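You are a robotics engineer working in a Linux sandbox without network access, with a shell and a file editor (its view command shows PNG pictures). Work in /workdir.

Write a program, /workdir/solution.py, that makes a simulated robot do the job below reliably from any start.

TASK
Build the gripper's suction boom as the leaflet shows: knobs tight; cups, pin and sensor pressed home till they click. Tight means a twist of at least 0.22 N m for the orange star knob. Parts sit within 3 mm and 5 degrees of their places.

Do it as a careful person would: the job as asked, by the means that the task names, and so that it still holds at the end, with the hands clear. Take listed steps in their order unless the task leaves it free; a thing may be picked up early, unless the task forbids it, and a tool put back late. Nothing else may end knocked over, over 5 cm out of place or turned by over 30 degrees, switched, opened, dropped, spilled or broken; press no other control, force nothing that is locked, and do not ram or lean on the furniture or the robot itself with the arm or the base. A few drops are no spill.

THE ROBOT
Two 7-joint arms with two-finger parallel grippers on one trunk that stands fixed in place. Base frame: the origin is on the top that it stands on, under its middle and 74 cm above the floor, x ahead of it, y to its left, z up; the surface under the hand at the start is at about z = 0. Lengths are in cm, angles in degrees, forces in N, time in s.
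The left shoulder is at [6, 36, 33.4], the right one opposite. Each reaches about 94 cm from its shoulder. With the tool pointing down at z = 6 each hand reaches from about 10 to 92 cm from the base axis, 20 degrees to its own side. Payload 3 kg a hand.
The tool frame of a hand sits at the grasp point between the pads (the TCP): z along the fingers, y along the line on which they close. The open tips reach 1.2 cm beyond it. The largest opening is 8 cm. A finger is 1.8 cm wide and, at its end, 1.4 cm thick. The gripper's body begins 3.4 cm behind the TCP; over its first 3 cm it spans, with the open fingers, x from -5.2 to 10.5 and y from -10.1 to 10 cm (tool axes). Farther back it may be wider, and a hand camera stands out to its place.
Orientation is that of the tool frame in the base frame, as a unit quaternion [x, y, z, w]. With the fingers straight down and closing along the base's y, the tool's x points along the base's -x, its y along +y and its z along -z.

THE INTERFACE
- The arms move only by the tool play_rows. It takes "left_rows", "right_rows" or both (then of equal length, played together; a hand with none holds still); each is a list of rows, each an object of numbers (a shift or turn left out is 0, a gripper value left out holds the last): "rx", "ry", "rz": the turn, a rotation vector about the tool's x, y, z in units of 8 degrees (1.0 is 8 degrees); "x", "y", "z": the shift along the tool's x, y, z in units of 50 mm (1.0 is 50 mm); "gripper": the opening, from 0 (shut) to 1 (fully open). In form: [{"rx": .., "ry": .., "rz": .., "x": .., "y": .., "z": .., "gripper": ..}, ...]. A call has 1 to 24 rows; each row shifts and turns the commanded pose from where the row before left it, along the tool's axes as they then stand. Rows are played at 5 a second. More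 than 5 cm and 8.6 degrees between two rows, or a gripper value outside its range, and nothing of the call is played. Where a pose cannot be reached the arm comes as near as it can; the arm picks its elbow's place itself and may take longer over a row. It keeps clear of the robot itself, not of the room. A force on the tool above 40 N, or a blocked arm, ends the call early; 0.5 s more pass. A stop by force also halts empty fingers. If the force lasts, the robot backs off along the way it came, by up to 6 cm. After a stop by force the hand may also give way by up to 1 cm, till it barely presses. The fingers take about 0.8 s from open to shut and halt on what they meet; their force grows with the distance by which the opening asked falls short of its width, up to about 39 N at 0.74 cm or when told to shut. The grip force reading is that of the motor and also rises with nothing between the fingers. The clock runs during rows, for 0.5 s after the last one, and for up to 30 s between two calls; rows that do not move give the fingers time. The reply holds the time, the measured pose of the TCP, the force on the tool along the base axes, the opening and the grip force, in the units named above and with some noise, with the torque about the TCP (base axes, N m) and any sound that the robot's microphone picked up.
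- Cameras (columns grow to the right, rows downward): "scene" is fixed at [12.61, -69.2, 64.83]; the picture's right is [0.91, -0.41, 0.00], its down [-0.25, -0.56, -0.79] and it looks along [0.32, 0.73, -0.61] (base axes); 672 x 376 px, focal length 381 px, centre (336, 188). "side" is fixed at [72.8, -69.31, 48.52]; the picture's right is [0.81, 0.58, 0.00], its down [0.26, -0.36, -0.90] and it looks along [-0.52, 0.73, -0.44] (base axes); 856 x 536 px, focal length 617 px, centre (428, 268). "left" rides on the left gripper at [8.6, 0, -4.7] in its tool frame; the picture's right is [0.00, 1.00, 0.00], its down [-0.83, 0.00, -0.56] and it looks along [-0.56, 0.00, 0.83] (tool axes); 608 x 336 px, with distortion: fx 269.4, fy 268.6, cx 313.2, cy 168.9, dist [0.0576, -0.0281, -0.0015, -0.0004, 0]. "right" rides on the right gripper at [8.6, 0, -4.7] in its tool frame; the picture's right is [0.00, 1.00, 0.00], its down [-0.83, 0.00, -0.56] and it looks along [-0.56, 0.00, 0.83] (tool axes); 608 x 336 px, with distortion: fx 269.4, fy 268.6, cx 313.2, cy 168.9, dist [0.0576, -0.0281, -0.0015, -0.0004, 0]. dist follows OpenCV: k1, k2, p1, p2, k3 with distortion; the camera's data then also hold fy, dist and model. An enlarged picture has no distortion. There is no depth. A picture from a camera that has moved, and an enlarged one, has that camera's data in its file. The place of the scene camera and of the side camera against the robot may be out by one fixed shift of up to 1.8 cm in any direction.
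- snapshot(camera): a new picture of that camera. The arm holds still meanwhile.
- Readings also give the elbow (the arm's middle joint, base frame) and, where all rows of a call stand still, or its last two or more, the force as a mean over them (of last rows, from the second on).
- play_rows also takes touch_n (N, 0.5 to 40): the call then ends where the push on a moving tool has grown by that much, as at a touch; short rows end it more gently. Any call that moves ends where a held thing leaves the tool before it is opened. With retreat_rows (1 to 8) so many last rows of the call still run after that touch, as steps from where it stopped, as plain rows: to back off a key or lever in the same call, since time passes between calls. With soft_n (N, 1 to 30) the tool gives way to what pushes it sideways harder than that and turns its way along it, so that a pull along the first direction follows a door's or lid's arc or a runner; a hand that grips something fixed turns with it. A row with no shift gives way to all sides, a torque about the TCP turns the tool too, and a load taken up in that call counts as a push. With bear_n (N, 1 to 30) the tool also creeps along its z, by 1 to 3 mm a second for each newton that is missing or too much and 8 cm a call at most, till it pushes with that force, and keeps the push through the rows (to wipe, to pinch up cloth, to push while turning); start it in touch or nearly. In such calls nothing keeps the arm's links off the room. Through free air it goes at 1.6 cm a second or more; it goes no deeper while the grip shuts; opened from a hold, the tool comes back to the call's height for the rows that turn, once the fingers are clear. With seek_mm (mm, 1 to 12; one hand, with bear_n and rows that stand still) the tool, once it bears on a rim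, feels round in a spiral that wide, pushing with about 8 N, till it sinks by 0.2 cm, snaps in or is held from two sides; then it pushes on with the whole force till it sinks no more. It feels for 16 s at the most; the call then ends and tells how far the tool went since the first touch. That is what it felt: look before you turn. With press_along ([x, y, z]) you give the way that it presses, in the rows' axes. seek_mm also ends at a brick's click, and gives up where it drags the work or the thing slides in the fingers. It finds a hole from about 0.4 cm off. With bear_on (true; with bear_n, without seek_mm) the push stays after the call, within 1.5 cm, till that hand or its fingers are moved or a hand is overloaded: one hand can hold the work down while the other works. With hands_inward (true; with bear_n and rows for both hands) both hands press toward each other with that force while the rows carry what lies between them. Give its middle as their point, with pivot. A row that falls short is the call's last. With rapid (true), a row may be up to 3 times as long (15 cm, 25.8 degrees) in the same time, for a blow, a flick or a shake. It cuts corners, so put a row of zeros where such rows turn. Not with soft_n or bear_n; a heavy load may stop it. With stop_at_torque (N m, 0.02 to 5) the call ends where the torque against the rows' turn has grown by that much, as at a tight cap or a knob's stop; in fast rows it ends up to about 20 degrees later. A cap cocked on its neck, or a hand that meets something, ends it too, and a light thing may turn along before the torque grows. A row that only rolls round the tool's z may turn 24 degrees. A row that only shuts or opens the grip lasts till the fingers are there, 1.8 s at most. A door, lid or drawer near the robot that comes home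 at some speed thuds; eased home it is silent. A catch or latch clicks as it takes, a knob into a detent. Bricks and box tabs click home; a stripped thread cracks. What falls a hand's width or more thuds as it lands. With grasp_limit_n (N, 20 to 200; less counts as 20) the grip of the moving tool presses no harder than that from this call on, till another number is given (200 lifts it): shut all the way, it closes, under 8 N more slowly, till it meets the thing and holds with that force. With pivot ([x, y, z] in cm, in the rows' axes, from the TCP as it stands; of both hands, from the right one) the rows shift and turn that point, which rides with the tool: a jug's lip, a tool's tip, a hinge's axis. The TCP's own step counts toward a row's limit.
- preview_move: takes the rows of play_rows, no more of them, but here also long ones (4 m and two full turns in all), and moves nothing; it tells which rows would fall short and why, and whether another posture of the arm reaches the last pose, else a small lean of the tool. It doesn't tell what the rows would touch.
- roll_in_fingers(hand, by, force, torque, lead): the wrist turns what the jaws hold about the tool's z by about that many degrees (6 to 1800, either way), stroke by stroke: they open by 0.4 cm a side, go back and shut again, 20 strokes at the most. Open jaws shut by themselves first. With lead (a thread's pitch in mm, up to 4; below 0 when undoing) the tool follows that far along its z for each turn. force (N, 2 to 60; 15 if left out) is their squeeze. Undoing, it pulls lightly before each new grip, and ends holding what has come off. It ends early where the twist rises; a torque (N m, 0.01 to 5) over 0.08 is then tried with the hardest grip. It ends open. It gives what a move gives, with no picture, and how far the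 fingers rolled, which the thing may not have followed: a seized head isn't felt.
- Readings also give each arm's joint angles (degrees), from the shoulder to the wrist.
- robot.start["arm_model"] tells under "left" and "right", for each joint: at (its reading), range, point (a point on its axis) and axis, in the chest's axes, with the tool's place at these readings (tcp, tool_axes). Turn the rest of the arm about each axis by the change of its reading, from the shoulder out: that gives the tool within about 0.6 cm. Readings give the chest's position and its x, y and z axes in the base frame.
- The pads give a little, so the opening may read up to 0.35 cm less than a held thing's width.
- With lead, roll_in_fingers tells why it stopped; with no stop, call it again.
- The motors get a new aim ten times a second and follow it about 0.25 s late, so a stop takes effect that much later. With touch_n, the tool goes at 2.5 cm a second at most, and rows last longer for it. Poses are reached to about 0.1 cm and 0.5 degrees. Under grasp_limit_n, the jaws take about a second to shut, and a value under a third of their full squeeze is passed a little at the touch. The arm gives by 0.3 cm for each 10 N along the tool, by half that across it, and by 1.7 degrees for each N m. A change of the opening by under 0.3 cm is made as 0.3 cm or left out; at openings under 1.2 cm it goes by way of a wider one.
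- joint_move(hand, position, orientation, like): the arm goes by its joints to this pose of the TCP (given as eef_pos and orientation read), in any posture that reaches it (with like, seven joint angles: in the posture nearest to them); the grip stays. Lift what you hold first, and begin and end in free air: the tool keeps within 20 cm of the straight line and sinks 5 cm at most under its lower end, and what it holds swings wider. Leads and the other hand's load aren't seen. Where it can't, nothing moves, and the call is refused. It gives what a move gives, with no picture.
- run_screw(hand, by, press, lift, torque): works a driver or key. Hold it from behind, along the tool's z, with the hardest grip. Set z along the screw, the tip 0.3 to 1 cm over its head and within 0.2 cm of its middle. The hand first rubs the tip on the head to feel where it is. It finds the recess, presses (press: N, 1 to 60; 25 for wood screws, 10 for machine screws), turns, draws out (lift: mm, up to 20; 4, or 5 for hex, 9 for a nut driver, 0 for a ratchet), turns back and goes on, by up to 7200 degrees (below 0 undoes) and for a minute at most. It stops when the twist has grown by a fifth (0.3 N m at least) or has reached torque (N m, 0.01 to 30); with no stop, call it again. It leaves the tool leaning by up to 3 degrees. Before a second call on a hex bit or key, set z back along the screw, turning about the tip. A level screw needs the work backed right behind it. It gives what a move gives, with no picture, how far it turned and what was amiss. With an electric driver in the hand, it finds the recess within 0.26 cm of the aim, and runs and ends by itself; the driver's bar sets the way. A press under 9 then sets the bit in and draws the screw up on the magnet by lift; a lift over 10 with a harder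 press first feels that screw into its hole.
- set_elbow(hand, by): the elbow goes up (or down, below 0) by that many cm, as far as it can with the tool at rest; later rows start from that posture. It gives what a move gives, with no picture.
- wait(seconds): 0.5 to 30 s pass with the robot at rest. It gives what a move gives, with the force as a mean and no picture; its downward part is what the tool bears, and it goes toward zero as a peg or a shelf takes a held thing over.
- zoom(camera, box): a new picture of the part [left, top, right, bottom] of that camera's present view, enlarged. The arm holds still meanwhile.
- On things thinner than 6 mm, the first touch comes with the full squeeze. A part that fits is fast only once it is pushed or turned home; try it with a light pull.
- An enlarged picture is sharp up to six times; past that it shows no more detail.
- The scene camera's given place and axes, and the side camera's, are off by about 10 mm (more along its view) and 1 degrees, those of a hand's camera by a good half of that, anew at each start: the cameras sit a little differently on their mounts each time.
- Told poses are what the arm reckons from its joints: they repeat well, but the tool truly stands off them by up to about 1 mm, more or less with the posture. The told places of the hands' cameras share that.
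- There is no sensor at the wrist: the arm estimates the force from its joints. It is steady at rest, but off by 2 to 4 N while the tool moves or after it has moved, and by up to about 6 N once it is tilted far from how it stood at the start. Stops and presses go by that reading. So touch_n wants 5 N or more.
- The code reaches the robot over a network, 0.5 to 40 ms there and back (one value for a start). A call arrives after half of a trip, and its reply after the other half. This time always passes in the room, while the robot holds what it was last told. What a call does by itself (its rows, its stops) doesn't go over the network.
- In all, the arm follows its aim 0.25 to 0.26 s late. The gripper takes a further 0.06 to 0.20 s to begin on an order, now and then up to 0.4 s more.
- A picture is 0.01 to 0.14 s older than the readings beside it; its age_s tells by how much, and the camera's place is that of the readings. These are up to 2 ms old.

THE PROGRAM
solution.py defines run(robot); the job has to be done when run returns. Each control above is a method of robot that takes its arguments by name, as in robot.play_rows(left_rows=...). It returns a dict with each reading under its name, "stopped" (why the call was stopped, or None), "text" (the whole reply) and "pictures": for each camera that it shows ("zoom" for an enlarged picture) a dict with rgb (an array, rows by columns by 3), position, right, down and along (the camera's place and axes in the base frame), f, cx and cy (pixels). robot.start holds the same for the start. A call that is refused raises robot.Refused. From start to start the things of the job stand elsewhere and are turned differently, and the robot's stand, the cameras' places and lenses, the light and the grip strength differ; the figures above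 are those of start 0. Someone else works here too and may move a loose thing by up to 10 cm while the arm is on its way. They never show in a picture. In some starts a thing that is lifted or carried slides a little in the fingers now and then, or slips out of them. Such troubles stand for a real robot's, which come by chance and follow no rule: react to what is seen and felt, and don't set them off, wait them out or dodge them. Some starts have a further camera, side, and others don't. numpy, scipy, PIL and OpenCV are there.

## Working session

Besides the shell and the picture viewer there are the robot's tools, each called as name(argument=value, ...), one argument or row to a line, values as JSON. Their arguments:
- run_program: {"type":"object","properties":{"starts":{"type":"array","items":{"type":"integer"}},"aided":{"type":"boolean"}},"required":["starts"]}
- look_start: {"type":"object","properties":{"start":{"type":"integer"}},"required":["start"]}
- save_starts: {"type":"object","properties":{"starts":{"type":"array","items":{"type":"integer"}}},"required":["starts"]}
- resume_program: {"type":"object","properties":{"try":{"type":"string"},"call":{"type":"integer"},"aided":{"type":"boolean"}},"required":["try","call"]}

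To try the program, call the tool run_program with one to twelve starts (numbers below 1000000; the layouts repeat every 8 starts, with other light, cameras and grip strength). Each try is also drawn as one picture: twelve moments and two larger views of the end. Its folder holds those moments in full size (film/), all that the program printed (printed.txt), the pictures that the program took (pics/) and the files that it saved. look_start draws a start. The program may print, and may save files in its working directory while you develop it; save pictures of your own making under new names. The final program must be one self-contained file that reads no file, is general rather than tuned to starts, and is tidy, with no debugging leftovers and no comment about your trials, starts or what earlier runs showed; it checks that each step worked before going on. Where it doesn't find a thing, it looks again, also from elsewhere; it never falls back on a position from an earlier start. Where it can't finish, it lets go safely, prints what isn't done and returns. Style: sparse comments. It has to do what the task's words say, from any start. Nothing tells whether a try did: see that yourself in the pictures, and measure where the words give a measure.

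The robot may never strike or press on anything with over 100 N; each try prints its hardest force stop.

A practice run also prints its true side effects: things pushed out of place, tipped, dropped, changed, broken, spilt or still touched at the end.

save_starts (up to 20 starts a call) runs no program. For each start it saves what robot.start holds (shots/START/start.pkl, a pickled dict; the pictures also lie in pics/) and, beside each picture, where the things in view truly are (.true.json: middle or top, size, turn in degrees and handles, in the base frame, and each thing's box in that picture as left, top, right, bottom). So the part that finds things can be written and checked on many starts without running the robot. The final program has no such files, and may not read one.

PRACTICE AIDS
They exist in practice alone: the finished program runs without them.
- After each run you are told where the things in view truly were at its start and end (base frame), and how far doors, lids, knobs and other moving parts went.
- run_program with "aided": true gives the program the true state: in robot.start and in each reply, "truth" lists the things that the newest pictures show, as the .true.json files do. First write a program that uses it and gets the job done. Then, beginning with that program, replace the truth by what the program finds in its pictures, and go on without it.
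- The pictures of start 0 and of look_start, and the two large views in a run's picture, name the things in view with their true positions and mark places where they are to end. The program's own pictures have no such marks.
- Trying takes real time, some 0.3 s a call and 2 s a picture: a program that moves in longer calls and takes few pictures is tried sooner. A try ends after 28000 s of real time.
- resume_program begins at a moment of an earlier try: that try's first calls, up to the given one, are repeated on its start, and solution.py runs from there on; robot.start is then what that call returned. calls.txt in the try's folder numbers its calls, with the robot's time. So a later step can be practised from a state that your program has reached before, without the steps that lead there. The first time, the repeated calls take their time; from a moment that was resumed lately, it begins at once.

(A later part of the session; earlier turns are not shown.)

```bash
cd /workdir && cat dev/p5_plan.py
```

```text
# ---------------------------------------------------------------- planning

# A part is gripped at (u, 0, z) of its frame, where it has that width, with the hand turned by spin and tilted about
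# the closing line. A skew lets the closing jaws swing the part round; stroke is the turn of one grip on a knob.
# A grip that is made up for a part as it lies has a hold instead: the tool's shift and turn in the part's frame.
Grasp = namedtuple('Grasp', 'u z width spin tilt skew stroke cost use roll hold', defaults=(0, None))
Plan = namedtuple('Plan', 'cost hand part grasp way seat final', defaults=(False,))
HANDLES = {'arm': [*((u, 0, 2.4) for u in (-1.7, 0, 1.7, 3.5, 5.2)), (0, 0, 0.3), (0, 0, 0.8), (5, 0, 4.4), (5, 0, 5.3)],
           'block': [*((1.7 * k, 0, 2.4) for k in range(-3, 4)), *((0, v, z) for v in (-1, 0, 1) for z in (0.3, 0.8))],
           **{kind: [(0, 0, z) for z in heights] for kind, heights in (
               ('knob', (0.2, 1.8, 2.4)), ('spring', (0.6, 1.65, 2.7)), ('cup', (0.6, 2.2, 2.7, 3.8)),
               ('sensor', (2.8, 4.4, 5.8, 7.0)), ('pin', (2.8, 4.4, 5.8, 7.0, 7.6, 8.1)))}}
ROUND = {'spring': (2.4, 1.95), 'cup': (2.5, 4.1), 'sensor': (5.9, 1.8), 'pin': (7.2, 1.4)}
# The knob's width between the jaws, by how far these are turned off its hollows.
KNOB_WIDTHS = {0: 2.97, 10: 3.18, 20: 3.32, 30: 3.4}
HOVER = {'arm': 5.0, 'block': 5.0, 'knob': 3.0, 'spring': 5.8, 'cup': 2.6, 'sensor': 3.0, 'pin': 3.0}
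APPROACH = 6.0
DETOUR = 1.0


@lru_cache(None)
def grasps(kind):
    """The grips on a part: those fit to mount it, those that only carry it, and fingertips that drag it."""
    result, spins = [], range(0, 360, 15)
    for tilt in (0, -12, 12, -24, 24, -35, 35, -45):
        if kind == 'block':
            result += [Grasp(u, 3.2 if abs(u) < 3 else 2.9, 3.6, spin, tilt, skew, 0, abs(u) / 8 + abs(skew) / 20, 'mount')
                       for u in np.linspace(-5.2, 5.2, 13).round(1) for spin in (0, 180) for skew in range(-48, 49, 8)
                       if abs(u) + abs(skew) / 19 < 5.3]
            result += [Grasp(u, 3.0, SHUT, spin, tilt, 0, 0, 3 + abs(u) / 4, 'drag', roll)
                       for u in (0, -1.9, 1.9) for spin in spins for roll in (0, -14, 14) if -30 < tilt <= 0]
        elif kind == 'knob':
            ways = [(2.8, 0, 0.5, 'carry'), (2.3, 0, 0, 'carry')]
            ways += [(2.3, stroke, cost + abs(tilt) / 10, 'mount') for stroke, cost in ((180, 0), (120, 0.4), (60, 1.4))
                     if abs(tilt) < 30]
            result += [Grasp(0, z, KNOB_WIDTHS[abs(off)], spin + off, tilt, 0, stroke, cost + abs(off) / 15, use)
                       for spin in spins[::4] for off in (0, -10, 10, -20, 20) for z, stroke, cost, use in ways]
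        elif kind == 'arm':
            result += [Grasp(5, 5.0, 1.2, spin, tilt, 0, 0, 0, 'carry' if spin else 'mount') for spin in spins]
        else:
            result += [Grasp(0, *ROUND[kind], spin, tilt, 0, 0, 0, 'mount') for spin in spins]
    return result


def tool_at(point, spin, tilt, roll):
    return frame(*point, spin, -tilt) @ twist([0, 0, 0, roll, 0, 0]) @ DOWN


def fingertips(pose):
    """The tool pose that has the shut fingers' lowest corner where the pose has the TCP."""
    low_x, low_y = np.sign(pose[2, :2].round(3))
    return pose @ frame(0.9 * low_x, (1.4 + SHUT / 2) * low_y, -1.2)


def made_up(part, tool, width, cost, use):
    hold = np.r_[carried(inverse(part.pose), tool[:3, 3]), turn_between(part.pose, tool)]
    return Grasp(0, 0, width, 0, 0, 0, 0, cost, use, 0, tuple(hold))


def fallen_grasps(part):
    """The grips on a fallen part: square ones that can turn it, and others that scoop it up as it comes."""
    points = Thing(part.kind, part.pose).points(0.25)
    result = []
    for handle, spin, tilt, roll in product(HANDLES[part.kind], range(0, 360, 15),
                                            (-54, -45, -40, -33, -24, -12, 0, 10, 18, 25, 32), (0, -14, 14)):
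        pose = tool_at(carried(part.pose, handle), heading_of(part.pose) + spin, tilt, roll)
        line = np.abs(pose[:3, 1] @ part.pose[:3, :3])
        across = line[2] < 0.1 and (part.kind not in ('arm', 'block') or handle[2] > 3)
        square = not roll and (across or line.max() > 0.995)
        lowest = points[:, 2].min() + 0.22 + np.abs(pose[2, :3]) @ (0.9, 3.0, 1.2)
        for lift in (0, 0.45, 0.9) if square else (0, 0.6) if tilt in (-45, -24, 0, 18) else ():
            tool = shifted(pose, z=max(0, lowest - pose[2, 3]) + lift)
            x, y, z = carried(inverse(tool), points).T
            pad = (np.abs(x) < 0.9) & (z > -1) & (z < 1.2)
            heart = pad & ((np.abs(x) < 0.6) & (z < 0.6) if square else z < 0.7)
            if heart.sum() > 5 and 0.8 < np.ptp(y[pad]) < min(np.ptp(y[heart]) + 0.08, FULL_OPENING - 1.2):
                tool = tool @ frame(0, (y[pad].min() + y[pad].max()) / 2)
                slant = -tool[:3, 2] @ part.pose[:3, 2]
                cost = 2 * lift + 0.15 * math.dist(tool[:3, 3], part.middle()) + (0 if square else 3 + 3 * (1 - line.max()))
                if square and part.kind in RODS and slant > 0.37 and handle[2] > 4:
                    result.append(made_up(part, tool, np.ptp(y[pad]), cost + 3 * (0.7 - slant), 'mount'))
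                else:
                    result.append(made_up(part, tool, np.ptp(y[pad]), cost, 'carry' if square else 'scoop'))
    return result


@lru_cache(None)
def final_grasps(kind):
    """The grips that mount a part from the table."""
    return [grasp for grasp in (fallen_grasps(rests(kind)[0]) if kind in RODS else grasps(kind))
            if grasp.use == 'mount' and not grasp.skew]


@lru_cache(50000)
def held_at(grasp):
    if grasp.hold:
        return twist(grasp.hold)
    pose = tool_at((grasp.u, 0, grasp.z), grasp.spin, grasp.tilt, grasp.roll)
    return fingertips(pose) if grasp.use == 'drag' else pose


def swung(pose, grasp, share=1.0):
    """The part's pose once the jaws have swung it by that share of the skew."""
    return pose @ frame(grasp.u, yaw=share * grasp.skew) @ frame(-grasp.u) if grasp.skew else pose


def pick_pose(pose, grasp):
    return swung(pose, grasp) @ held_at(grasp)


def wide(kind, grasp, picking=False):
    """The opening with which the fingers go round the part."""
    skew = math.radians(abs(grasp.skew)) * picking
    width = (grasp.width + 2 * math.sin(skew)) / math.cos(skew)
    return width if grasp.use == 'drag' else min(FULL_OPENING, width + {'cup': 2.2, 'knob': 1.2}.get(kind, 1.4))


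def crowding(spare):
    return math.inf if spare < 0 else 2.5 * max(0.0, 0.8 - spare) + 15 * max(0.0, 0.2 - spare)


@lru_cache(None)
def alone(kind):
    return Obstacles([Thing(kind, frame(z=50))])


@lru_cache(None)
def slips_on(kind, grasp, way):
    """Whether the open hand, coming from that direction in the part's frame, keeps clear of the part itself."""
    poses = [shifted(pick_pose(frame(z=50), grasp), *np.multiply(way, d)) for d in (0, 1, 2, 4, 6)]
    if grasp.hold and alone(kind).room(poses[:1], grasp.width) < -0.3:
        return False
    return alone(kind).room(poses, wide(kind, grasp, True)) > -0.15


def pick_cost(hand, part, grasp, around):
    """The cost of taking the part with this grasp, and the direction in which the hand comes and goes."""
    pose, opening = pick_pose(part.pose, grasp), wide(part.kind, grasp, True)
    cost = crowding(hand.room(around, [pose], opening))
    if cost == math.inf:
        return cost, None
    seated = part.points()[:, 2].min() > 0.3
    least = min(0.3, around.beside(part, [part.pose])) - 0.1
    if grasp.skew and around.beside(part, [swung(part.pose, grasp, k / 4) for k in range(1, 5)]) < least:
        return math.inf, None
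    ways = [(0, UP)] + [(0.3, -pose[:3, 2])] * (lean(pose) > 5 and not seated)
    ways += [(1.5, levelled(pose)[:3, :3] @ (side, 0, 0.08)) for side in (-1, 1) if grasp.hold and not seated]
    for extra, way in ways:
        motions = [frame(*way * d) for d in (0.7, 1.5, 2.5, 4, APPROACH)]
        motions = np.array(motions + [shifted(motions[-1], z=z) for z in (3, 6)])
        total = max(cost, crowding(hand.room(around, motions @ pose, opening)))
        if total < math.inf and (seated or around.beside(part, motions @ swung(part.pose, grasp)) >= least):
            if grasp.use == 'drag' or slips_on(part.kind, grasp, tuple(np.round(way @ part.pose[:3, :3], 1))):
                return total + extra + hand.strain(motions[4] @ pose) / 2, way
    return math.inf, None


def place_poses(kind, grasp, seat, mounting):
    pose = seat @ held_at(grasp)
    poses = [shifted(pose, z=z) for z in (HOVER[kind] if mounting else 3.0, 1.5, 0)]
    return poses + [seat @ frame(yaw=-yaw) @ held_at(grasp) for yaw in range(15, grasp.stroke * mounting + 1, 15)]


def place_cost(hand, kind, grasp, seat, around):
    """The cost of mounting a part on the seat with this grasp, and the seat turned as suits the hand best."""
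    options = []
    for turn in (0,) if SYMMETRY.get(kind) == 360 else range(0, 360, 15):
        turned = seat @ frame(yaw=turn)
        poses = place_poses(kind, grasp, turned, True)
        options.append((max(hand.strain(pose) for pose in poses), turned, poses))
    best = (math.inf, seat)
    for strain, turned, poses in sorted(options, key=lambda option: option[0]):
        if strain >= best[0]:
            break
        cost = strain + 0.4 * crowding(hand.room(around, poses, wide(kind, grasp)) + 0.1)
        if cost < best[0]:
            best = (cost, turned)
    return best


def turnings(part, grasp):
    """Poses over the origin in which the grasp can leave a fallen part, with their costs and the turns still needed."""
    hold, options = held_at(grasp), []
    tools = [part.pose @ hold] if grasp.use == 'scoop' else [tool_at((0, 0, 0), 0, tilt, 0) for tilt in range(-66, 33, 3)]
    for tool in tools:
        held = Thing(part.kind, tool @ inverse(hold))
        off, turns, rest = nearest_rest(held)
        if off < (45 if turns else {'block': 32, 'arm': 26}.get(part.kind, 20)) or grasp.use == 'scoop':
            falls_back = ramp(angle(held.pose[:3, 2], UP), 106, 124) * (part.kind == 'knob' and turns == 2)
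            options.append((15 * (turns + falls_back) + off / (20 if turns else 8) + lean(tool) / 30, turns, held, rest))
    for cost, turns, held, rest in sorted(options, key=lambda option: option[0]):
        pose = grounded(held.moved(frame(yaw=-heading_of(rest.pose)))).pose
        if alone(part.kind).room([pose @ hold], wide(part.kind, grasp)) > 0.05:
            yield cost, turns, pose


def anywhere(*_):
    return 0, frame()


def plans(hands, part, around, placing, choice, final=False):
    """Ways to take the part and set it down, the cheapest first; placing(hand, grasp) rates the latter."""
    options = []
    for grasp in choice:
        pose = pick_pose(part.pose, grasp)
        if pose[2, 2] < -0.55:
            options += [(hand.strain(pose) + lean(pose) / 30 + grasp.cost, hand, grasp, None) for hand in hands]
    queue = [(option[0], k, *option[1:]) for k, option in enumerate(options)]
    heapq.heapify(queue)
    while queue and queue[0][0] < math.inf:
        cost, k, hand, grasp, plan = heapq.heappop(queue)
        if plan:
            yield plan
            continue
        extra, way = pick_cost(hand, part, grasp, around)
        if extra < math.inf:
            alike = grasp._replace(skew=0, cost=0, spin=grasp.spin * (SYMMETRY.get(part.kind) == 360))
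            more, seat = placing(hand, alike)
            if more < math.inf:
                plan = Plan(cost + extra + more, hand, part, grasp, way, seat @ frame(yaw=alike.spin - grasp.spin), final)
                heapq.heappush(queue, (plan.cost, k, hand, grasp, plan))


def cheapest(offers):
    return next((plan.cost for plan in offers), math.inf)


def on_stud(part, seat):
    return part.kind == 'knob' and seat[2, 3] > 5 and gap(part.pose, seat) < 1.5


class Planner:
    """Plans how a part gets onto a seat: at once, or by way of a better spot on the table."""

    def __init__(self, hands, world, part, seat, later=None):
        self.hands, self.boom, self.part = hands, world.boom, part
        self.around = world.around(part)
        self.later = later or self.around
        self.choice = grasps(part.kind) if upright(part) else fallen_grasps(part)
        self.staying = on_stud(part, seat)
        self.mounting = lru_cache(None)(lambda hand, grasp: place_cost(hand, part.kind, grasp, seat, self.later))
        self.turnings = lru_cache(None)(lambda grasp: list(islice(turnings(part, grasp), 2)))

    def direct(self, hands):
        part = self.part
        sure = upright(part) or self.around.beside(part, [part.pose]) > 0.6 and nearest_rest(part)[0] < 1
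        choice = [grasp for grasp in self.choice if grasp.use == 'mount' and sure]
        return (plan for plan in plans(hands, part, self.later, self.mounting, choice, True)
                if not self.staying or angle(plan.seat[:3, 0], part.pose[:3, 0]) < 31)

    def onward(self, pose, detour=math.inf):
        """The cost of getting the part from the pose to the seat, with a further detour at that cost if need be."""
        def placing(hand, grasp):
            cost, seat = self.mounting(hand, grasp)
            return min(cost, detour), seat

        return DETOUR + cheapest(plans(self.hands, self.part.at(pose), self.later, placing, final_grasps(self.part.kind)))

    def freedom(self, places):
        """How far each of the places on the table is from any other thing."""
        things = list({*self.around.things, *self.later.things})
        return distance(things, places[:, None] * (1, 1, 0) + np.outer((1, 4, 7, 10), UP), 20.0).min(1)

    @cached_property
    def places(self):
        """Free places on the table with the cost of going there; a fallen part needs more room."""
        part, standing = self.part, upright(self.part)
        grid = np.mgrid[-18:21:2, -34:41:2, 0:1] if standing else np.mgrid[-18:27:2, -48:47:2, 0:1]
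        grid = carried(self.boom.pose, grid.reshape(3, -1).T)
        free = self.freedom(grid) - 1 - np.abs(rests(part.kind)[0].points()[:, :2]).max()
        away = np.linalg.norm(grid - part.pose[:3, 3], axis=1)
        costs = np.where((free > 1.5) & (away > 2), away / 20 + 0.4 * np.maximum(0, (5 if standing else 11) - free), math.inf)
        chosen, (count, spacing) = [], (8, 6) if standing else (18, 9)
        for k in np.argsort(costs)[:np.isfinite(costs).sum()]:
            if len(chosen) < count and all(math.dist(grid[k], place) > spacing for _, place in chosen):
                chosen.append((costs[k], grid[k]))
        return chosen

    @cached_property
    def spots(self):
        """Frames on the table for the part as it is wanted, and the cost of getting there and on to the seat."""
        part, result = self.part, []
        ready = rests(part.kind)[0].pose if part.kind in RODS else frame()
        for (cost, place), turn in product(self.places, range(0, 360, 30)):
            if turn == 0 or part.kind in LONG:
                onward = self.onward(frame(*place, turn) @ ready, math.inf if upright(part) else 25.0)
            result.append((cost + onward, frame(*place, turn)))
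        return sorted(result, key=lambda spot: spot[0])

    @cached_property
    def stopovers(self):
        """Frames on the table for the part as it lies, and the cost of getting there and of turning it then."""
        lying = grounded(self.part.moved(frame(yaw=-heading_of(self.part.pose))))
        turning = [grasp for grasp in self.choice if grasp.use == 'carry'
                   and any(turns < nearest_rest(lying)[1] for _, turns, _ in self.turnings(grasp))]
        spots = [(cost, frame(*place, turn)) for (cost, place), turn in product(self.places, range(0, 360, 30))]
        return [(cost + min(14, cheapest(plans(self.hands, lying.moved(spot), self.around, anywhere, turning))), spot)
                for cost, spot in spots]

    @cached_property
    def slides(self):
        """Poses to which the part can be dragged, and the cost of getting there and on to the seat."""
        part, result = self.part, []
        least = min(0.4, self.around.beside(part, [part.pose])) - 0.1
        for length, heading in product((1.5, 3, 4.5, 6, 8), range(0, 360, 20)):
            goal = shifted(part.pose, *carried(frame(yaw=heading_of(part.pose) + heading), (length, 0, 0)))
            if self.around.beside(part, between(part.pose, goal, 0.7)) >= least:
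                result.append((length / 8 + self.onward(goal, 5.0), goal))
        return sorted(result, key=lambda spot: spot[0])

    def goals(self, grasp):
        if grasp.use == 'drag':
            return self.slides
        if not grasp.hold:
            return [] if self.part.kind in RODS else self.spots
        return sorted(((cost + more, spot @ pose) for more, turns, pose in self.turnings(grasp)
                       for cost, spot in (self.stopovers if turns and self.part.kind not in RODS else self.spots)),
                      key=lambda goal: goal[0])

    def placing(self, hand, grasp):
        best = (math.inf, None)
        for cost, goal in self.goals(grasp):
            if cost >= best[0]:
                break
            if grasp.use == 'drag':
                poses = [pose @ held_at(grasp) for pose in (*between(self.part.pose, goal, 1.5), shifted(goal, z=3))]
            else:
                poses = place_poses(self.part.kind, grasp, goal, False)
                poses += [poses[-1] @ frame(z=-5)] * bool(grasp.hold)
            cost += max(map(hand.strain, poses))
            if cost < best[0]:
                cost += crowding(hand.room(self.around, poses, wide(self.part.kind, grasp)))
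            if cost < best[0]:
                best = (cost, goal)
        return best

    def indirect(self, hands):
        """Plans that move the part; for a standing one, grips are made up only where none of the usual ones will do."""
        part, placing, plan = self.part, lru_cache(None)(self.placing), None
        for plan in plans(hands, part, self.around, placing, [] if self.staying else self.choice):
            yield plan
        if not (plan or self.staying or part.kind in RODS) and upright(part):
            yield from plans(hands, part, self.around, placing, fallen_grasps(part))


# ---------------------------------------------------------------- pushing a part into the open

Sweep = namedtuple('Sweep', 'gain hand poses outcome')
# What pushes is taken as a row of balls of this radius.
BALL = 0.8
FINGER_BALLS = np.array([(0, y, z) for y in (-0.7, 0.7) for z in np.linspace(0.4, -1.6, 5)])


def shoved(part, balls, strokes):
    """The part's poses at each step while each set of balls goes through its stroke; it stays where they would ride over it."""
    middle = part.middle()
    inertia = ((part.points() - middle)[:, :2] ** 2).sum(1).mean()
    poses, sound, result = np.tile(frame(*middle), (len(balls), 1, 1)), True, []
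    for share in np.linspace(0, 1, 31):
        local = (balls + share * strokes[:, None] - poses[:, None, :3, 3]) @ poses[:, :3, :3]
        nearest = local[np.arange(len(local)), distance([part], local + middle, 1.0).argmin(1)]
        here, *beside = distance([part], nearest + middle + 0.05 * np.eye(4, 3, -1)[:, None], 1.0)
        push = (here - beside).T / 0.05
        sound &= (here > BALL) | (push[:, 2] > -0.62)
        lever = np.cross(nearest, push)[:, 2] / inertia
        amount = sound * np.maximum(0, BALL - here) / (1 + lever ** 2 * inertia)
        motions = np.tile(np.eye(4), (len(balls), 1, 1))
        motions[:, :3, :3] = Rotation.from_rotvec(np.outer(amount * lever, UP)).as_matrix()
        motions[:, :2, 3] = amount[:, None] * push[:, :2]
        poses = poses @ motions
        result.append(poses @ frame(*-middle) @ part.pose)
    return np.array(result)


class Broom:
    """The shut fingers, or a rod held in a grasp, as a means to push a part."""

    def __init__(self, hands, world, part, tool=None, grasp=None):
        self.hands, self.world, self.part = hands, world, part
        self.everything, self.others = world.around(tool), world.around(tool, part)
        self.held = [Thing(tool.kind, inverse(held_at(grasp)))] if tool else []
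        self.opening = grasp.width if tool else SHUT
        self.balls = carried(self.held[0].pose, np.outer(np.linspace(0.7, 6.1, 10), UP)) if tool else FINGER_BALLS
        self.way_in = lru_cache(None)(self.find_way_in)

    def free(self, hand, around, poses):
        poses = np.array(poses)
        return (max(map(hand.strain, poses)) < 8 and hand.room(around, poses, self.opening) > 0.1
                and all(around.spare(thing.pieces, poses @ thing.pose, 0.2) > 0.2 for thing in self.held))

    def openness(self, poses):
        """How far the part lies out from the boom and from other things, and how much headroom there is beside it."""
        boom = self.world.boom.pose
        ends = np.array(bounds(self.part.pieces)) * ((1, 0, 0) if self.part.kind in ('arm', 'block') else UP)
        points = np.linspace(*ends, 3) @ poses[..., :3, :3].swapaxes(-1, -2) + poses[..., None, :3, 3]
        middles = points[..., 1, :]
        u, v, _ = np.moveaxis(carried(inverse(boom), points), -1, 0)
        aside = np.minimum(np.abs(u), 13)
        porch = np.stack([np.sign(u) * np.maximum(aside, 9), v, 0 * v + 7.6], -1)[..., 1, :]
        room = distance(self.others.things, np.array([middles * (1, 1, 0) + UP, carried(boom, porch)]), 7.0)
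        reach = np.min([np.linalg.norm(middles[..., :2] - hand.shoulder[:2], axis=-1) for hand in self.world.hands], 0)
        return (aside.max(-1) + aside[..., 1] + room.sum(0) + np.minimum(reach, 24)) / 3

    @cached_property
    def starts(self):
        """Free poses low down beside the part, each with the hand that suits it."""
        rng, starts = np.random.default_rng(), []
        bodies = (*fingers(np.eye(4), self.opening), Thing('', np.eye(4), BODY), *self.held)
        solid = np.vstack([body.points(1.0) for body in bodies])
        for spot in rng.choice(self.part.points(), 12000) + rng.normal(0, 1.8, (12000, 3)):
            start = tool_at((0, 0, 0), rng.uniform(0, 360), rng.uniform(-54, 32), rng.normal(0, 8))
            lowest = min(carried(start, self.balls), key=lambda ball: ball[2])
            start = shifted(start, *(spot - lowest)[:2], 0.55 - carried(start, solid)[:, 2].min())
            hand = min(self.hands, key=lambda hand: hand.strain(start))
            if len(starts) < 600 and self.free(hand, self.everything, [start]):
                starts.append((hand, start))
        return starts

    def find_way_in(self, k):
        """The pose in free air from which the start with that number is reached in a straight line, or None."""
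        hand, start = self.starts[k]
        ahead = levelled(start)[:3, 0]
        for direction in (UP, -start[:3, 2], *((start @ thing.pose)[:3, 2] for thing in self.held), ahead, -ahead):
            way = [shifted(start, *direction * d) for d in range(1, 9)]
            if self.free(hand, self.everything, way + [shifted(way[-1], z=z) for z in (2, 4, 6, 9)]):
                return way[-1]
        return None

    def sweeps(self):
        """Strokes that get the part more into the open even if they are a little off, the best first."""
        if not self.starts:
            return
        part, others = self.part, self.others
        numbers, strokes = map(np.array, zip(*product(range(len(self.starts)),
                                                      [9 * frame(yaw=yaw)[:3, 0] for yaw in range(0, 360, 20)])))
        balls = np.array([carried(start, self.balls) for _, start in self.starts])[numbers]
        outcomes = np.array([shoved(part, balls + miss * np.cross(strokes, UP)[:, None], strokes)[::5]
                             for miss in (-0.025, 0.025)])
        gains = self.openness(outcomes).min(0) - self.openness(part.pose)
        least = min(0.2, others.beside(part, [part.pose])) - 0.1
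        for sixths, n in np.argwhere(gains > 0.4)[np.argsort(-gains[gains > 0.4], kind='stable')]:
            (hand, start), outer = self.starts[numbers[n]], self.way_in(numbers[n])
            end = shifted(start, *strokes[n] * sixths / 6)
            if (outer is not None and self.free(hand, others, [end]) and self.free(hand, others, between(start, end, 1.0))
                    and others.beside(part, outcomes[0, 1:sixths + 1, n]) > least):
                yield Sweep(gains[sixths, n], hand, (outer, start, end), outcomes[0, sixths, n])


# ---------------------------------------------------------------- ways through the room

def way_out(hand, around):
    """The nearby pose toward which the hand has most room."""
    ends = [shifted(hand.aim, *way * 4) for way in (-hand.aim[:3, 2], *np.eye(3), *-np.eye(3)[:2])]
    return max(ends, key=lambda end: sum(min(1, hand.room(around, [pose], hand.opening)) for pose in between(hand.aim, end, 0.5)))


def easier_postures(hand, around):
    """Joint angles, each with its pose, that lead to where the hand has more room or the arm is less cramped."""
    start, (low, high) = hand.joints, hand.model['range'].T
    tool, points, _ = hand.linkage(start)
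    limit = max(hand.elbow_limit - 2, points[3, 1] + 0.1)

    def pose_at(joints):
        return hand.linkage(joints)[0] @ inverse(tool) @ hand.aim

    def spare(postures):
        return hand.room_with_load(around, [pose_at(joints) for joints in postures], hand.opening)

    def ease(joints):
        twisted = abs(joints[2]) + abs(joints[4]) + 2 * max(0, 25 - joints[5])
        return 2 * min(1.5, spare([joints])) - min(9, hand.strain(pose_at(joints))) - twisted / 25

    def way_to(joints, step):
        return np.linspace(start, joints, math.ceil(np.abs(joints - start).max() / step) + 1)[1:]

    q1, q2, q3, q4, q5, q6, q7 = start
    untwisted = (q1 + q3, q2 * math.cos(math.radians(q3)), 0, q4, 0, max(30, abs(q6)), q7 + q5)
    options = np.r_[[start] * 300, np.linspace(start, untwisted, 200)]
    options = np.clip(options + np.random.default_rng().normal(0, 6, options.shape), low + 3, high - 3)
    for score, joints in sorted(((ease(joints), joints) for joints in options), key=lambda option: -option[0]):
        if score < ease(start) + 0.8:
            break
        way = way_to(joints, 1.0)
        margin = min(0.4 + len(way) / 60, spare([start])) - 0.1
        if max(hand.linkage(step)[1][3, 1] for step in way) < limit and spare(way) > margin:
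            return [(step, pose_at(step)) for step in way_to(joints, 15)]
    return []


def route(hand, goal, around, opening):
    """Poses by which the hand and its load get to the goal clear of the things, low down if that can be; or None."""
    start, rng = hand.aim, np.random.default_rng()

    def spare(poses):
        return hand.room_with_load(around, poses, opening)

    floors = [(end, min(spare([end]), 0.3) - 0.1) for end in (start, goal)]

    def margin(pose):
        return min(1.2, *(floor + 0.25 * max(math.dist(pose[:2, 3], end[:2, 3]), np.linalg.norm(turn_between(pose, end)) / 8)
                          for end, floor in floors))

    def clear(a, b):
        poses = through([a, *hand.arc(a, b)], 1.5)
        chunks = [poses[first:first + 2] for first in range(0, len(poses), 2)]
        return (max(map(hand.strain, poses[:-1]), default=0) < max(hand.strain(a), hand.strain(b)) + 2
                and all(spare(some) >= min(map(margin, some)) for some in chunks[::2] + chunks[1::2]))

    def stations(end, scatter):
        """Poses near one end through which the way may lead, with their costs."""
        for lift in (0, 3, 6, 10, 15, 22):
            for _ in range(8 if scatter else 1):
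                change = scatter * rng.normal(size=6) * rng.integers(2, size=6)
                place = hand.polar(end) + change * (4, 7, 0, 25, 10, 10)
                place[2] = max(start[2, 3], goal[2, 3]) + lift
                station = hand.eased(hand.from_polar(*place)) if scatter or lift else hand.from_polar(*place)
                if hand.strain(station) < math.inf and clear(*((end, station) if end is start else (station, end))):
                    if not scatter or end is goal or hand.reaches(hand.arc(start, station)):
                        yield lift + np.abs(change).sum() + hand.strain(station), station

    def ways():
        if clear(start, goal):
            yield [start, goal]
        for scatter in (0, 1, 2):
            pairs = sorted(product(list(stations(start, scatter)), list(stations(goal, scatter))),
                           key=lambda pair: pair[0][0] + pair[1][0])
            yield from islice(([start, a, b, goal] for (_, a), (_, b) in pairs[:150] if clear(a, b)), 10)

    for way in ways():
        poses = [pose for a, b in zip(way, way[1:]) if not np.allclose(a, b, atol=0.01) for pose in hand.arc(a, b)] or [goal]
        if hand.reaches(poses):
            return poses
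    log('NO ROUTE', dump((hand.side, start, goal, hand.load, around.things, opening)))
    return None
```

```bash
cd /workdir && cat dev/t37.py && echo ------- && cat dev/t51.py && ls dev | tail -80
```

```text
exec(open('dev/t_common.py').read()); exec(open('dev/p5_plan.py').read())
def dump(x): return ''
def unplain(v):
    if isinstance(v,tuple) and len(v)==4 and v[0]=='T': return Thing(v[1],v[2],tuple(Piece(*q) for q in v[3]))
    return [unplain(w) for w in v] if isinstance(v,list) else v
class R:
    Refused=Exception
    start=pickle.load(open(sorted(glob.glob('shots/*/start.pkl'))[0],'rb'))
    def preview_move(s,**k): return {'text':''}
def get(f):
    side,start,goal,load,things,opening=unplain(pickle.load(open(f,'rb')))
    h=Hand(R(),side); h.aim=start; h.load=load; h.reply=dict(h.reply); h.reply[side+'_opening']=opening
    fence=[t for t in things if t.kind=='fence'][0]
    if side=='left': h.elbow_limit=fence.pose[1,3]-9
    return h,start,goal,Obstacles(things),opening
if __name__=='__main__':
  for f in sys.argv[1:]:
    h,start,goal,around,opening=get(f)
    print(f,h.side,h.load and h.load.kind)
    for n,p in (('start',start),('goal',goal)): print(n,xyy(p),h.polar(p),h.strain(p),h.room(around,[p],opening),h.wrist(p),math.dist(h.wrist(p),h.neighbour),math.dist(h.wrist(p),h.shoulder))
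    for z in (2,4,6,10,15,20,30,40): p=shifted(start,z=z); print(z,h.strain(p),h.room(around,[p],opening),math.dist(h.wrist(p),h.neighbour),math.dist(h.wrist(p),h.shoulder))
    t=time.time(); r=route(h,goal,around,opening); print('route',r and len(r),time.time()-t)
    if r is None:
        q=np.array([60,20,0,110,0,65,0.]) if h.side=='right' else np.array([0,20,0,110,0,65,0.])
        for k in range(12): q=h.posture(q,start)
        for k in range(3):
            h.reply[h.side+'_joint angles']=q; t=time.time(); e=easier_posture(h,around); print(q,e and (e[0],xyy(e[1])),time.time()-t)
            if not e: break
            q,h.aim=e; r=route(h,goal,around,opening); print('route',r and len(r))
-------
__name__='x'
exec(open('dev/t37.py').read()); exec(open('dev/p6_job.py').read())
def check_truth(*a): pass
class Fake(R):
    class Refused(Exception): pass
    def setup(s,h,q):
        s.h=h; s.q=np.array(q,float); s.n=0; s.worst=0; s.ey=-99; h.reply=s.reply(); h.commanded=h.pose
    def reply(s):
        t,p,_=s.h.linkage(s.q); k=s.h.side; s.ey=max(s.ey,p[3,1])
        return {**s.start,k+'_eef_pos':t[:3,3],k+'_orientation':Rotation.from_matrix(t[:3,:3]).as_quat(),k+'_joint angles':s.q,k+'_elbow':p[3],k+'_opening':0.2,'stopped':None,'text':''}
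    def play_rows(s,**k):
        s.n+=1; p=s.h.aim
        for r in k[s.h.side+'_rows']:
            p=p@twist(np.array([r[a] for a in('x','y','z','rx','ry','rz')])*(5,5,5,8,8,8))
            s.q=s.h.posture(s.q,p); s.worst=max(s.worst,gap(s.h.linkage(s.q)[0],p)); s.reply()
        return s.reply()
    def joint_move(s,hand,position,like,orientation):
        s.n+=1; s.q=s.h.posture(np.array(like),pose_of(position,Rotation.from_quat(orientation).as_matrix())); return s.reply()
if __name__!='y':
  for q in [(36,46,33,114,-15,-16,-202),(56,44,2,102,-70,-24,-136),(-81,30,120,139,-30,35,-89),(26,17,17,102,-164,-33,28)]:
    r=Fake(); job=Job(r); job.world.set_fence(57); h=job.hands[0]; r.setup(h,q)
    job.world.fixed.append(Thing('boom',frame(30,-7)))
    print('---',q); t=time.time()
    try: job.park(h)
    except Trouble as e: print('TROUBLE',e)
    print(r.q.round(),r.n,'calls, worst',round(r.worst,2),'elbow y',round(r.ey,1),round(time.time()-t,1),'s')
rect.py
release.sh
release_ctx11.py
release_ctx16.py
show.sh
sim.py
t1.py
t10.py
t11.py
t12.py
t13.py
t14.py
t15.py
t16.py
t17.py
t18.py
t19.py
t2.py
t20.py
t21.py
t22.py
t23.py
t24.py
t25.py
t26.py
t27.py
t28.py
t29.py
t3.py
t30.py
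t31.py
t32.py
t33.py
t34.py
t35.py
t36.py
t37.py
t38.py
t4.py
t40.py
t41.py
t42.py
t43.py
t44.py
t45.py
t46.py
t47.py
t48.py
t49.py
t5.py
t50.py
t51.py
t52.py
t53.py
t6.py
t7.py
t8.py
t9.py
t_common.py
unused.py
x1.py
x10.py
x11.py
x12.py
x13.py
x14.py
x15.py
x16.py
x17.py
x18.py
x19.py
x2.py
x20.py
x3.py
x4.py
x5.py
x6.py
x7.py
x8.py
x9.py
```

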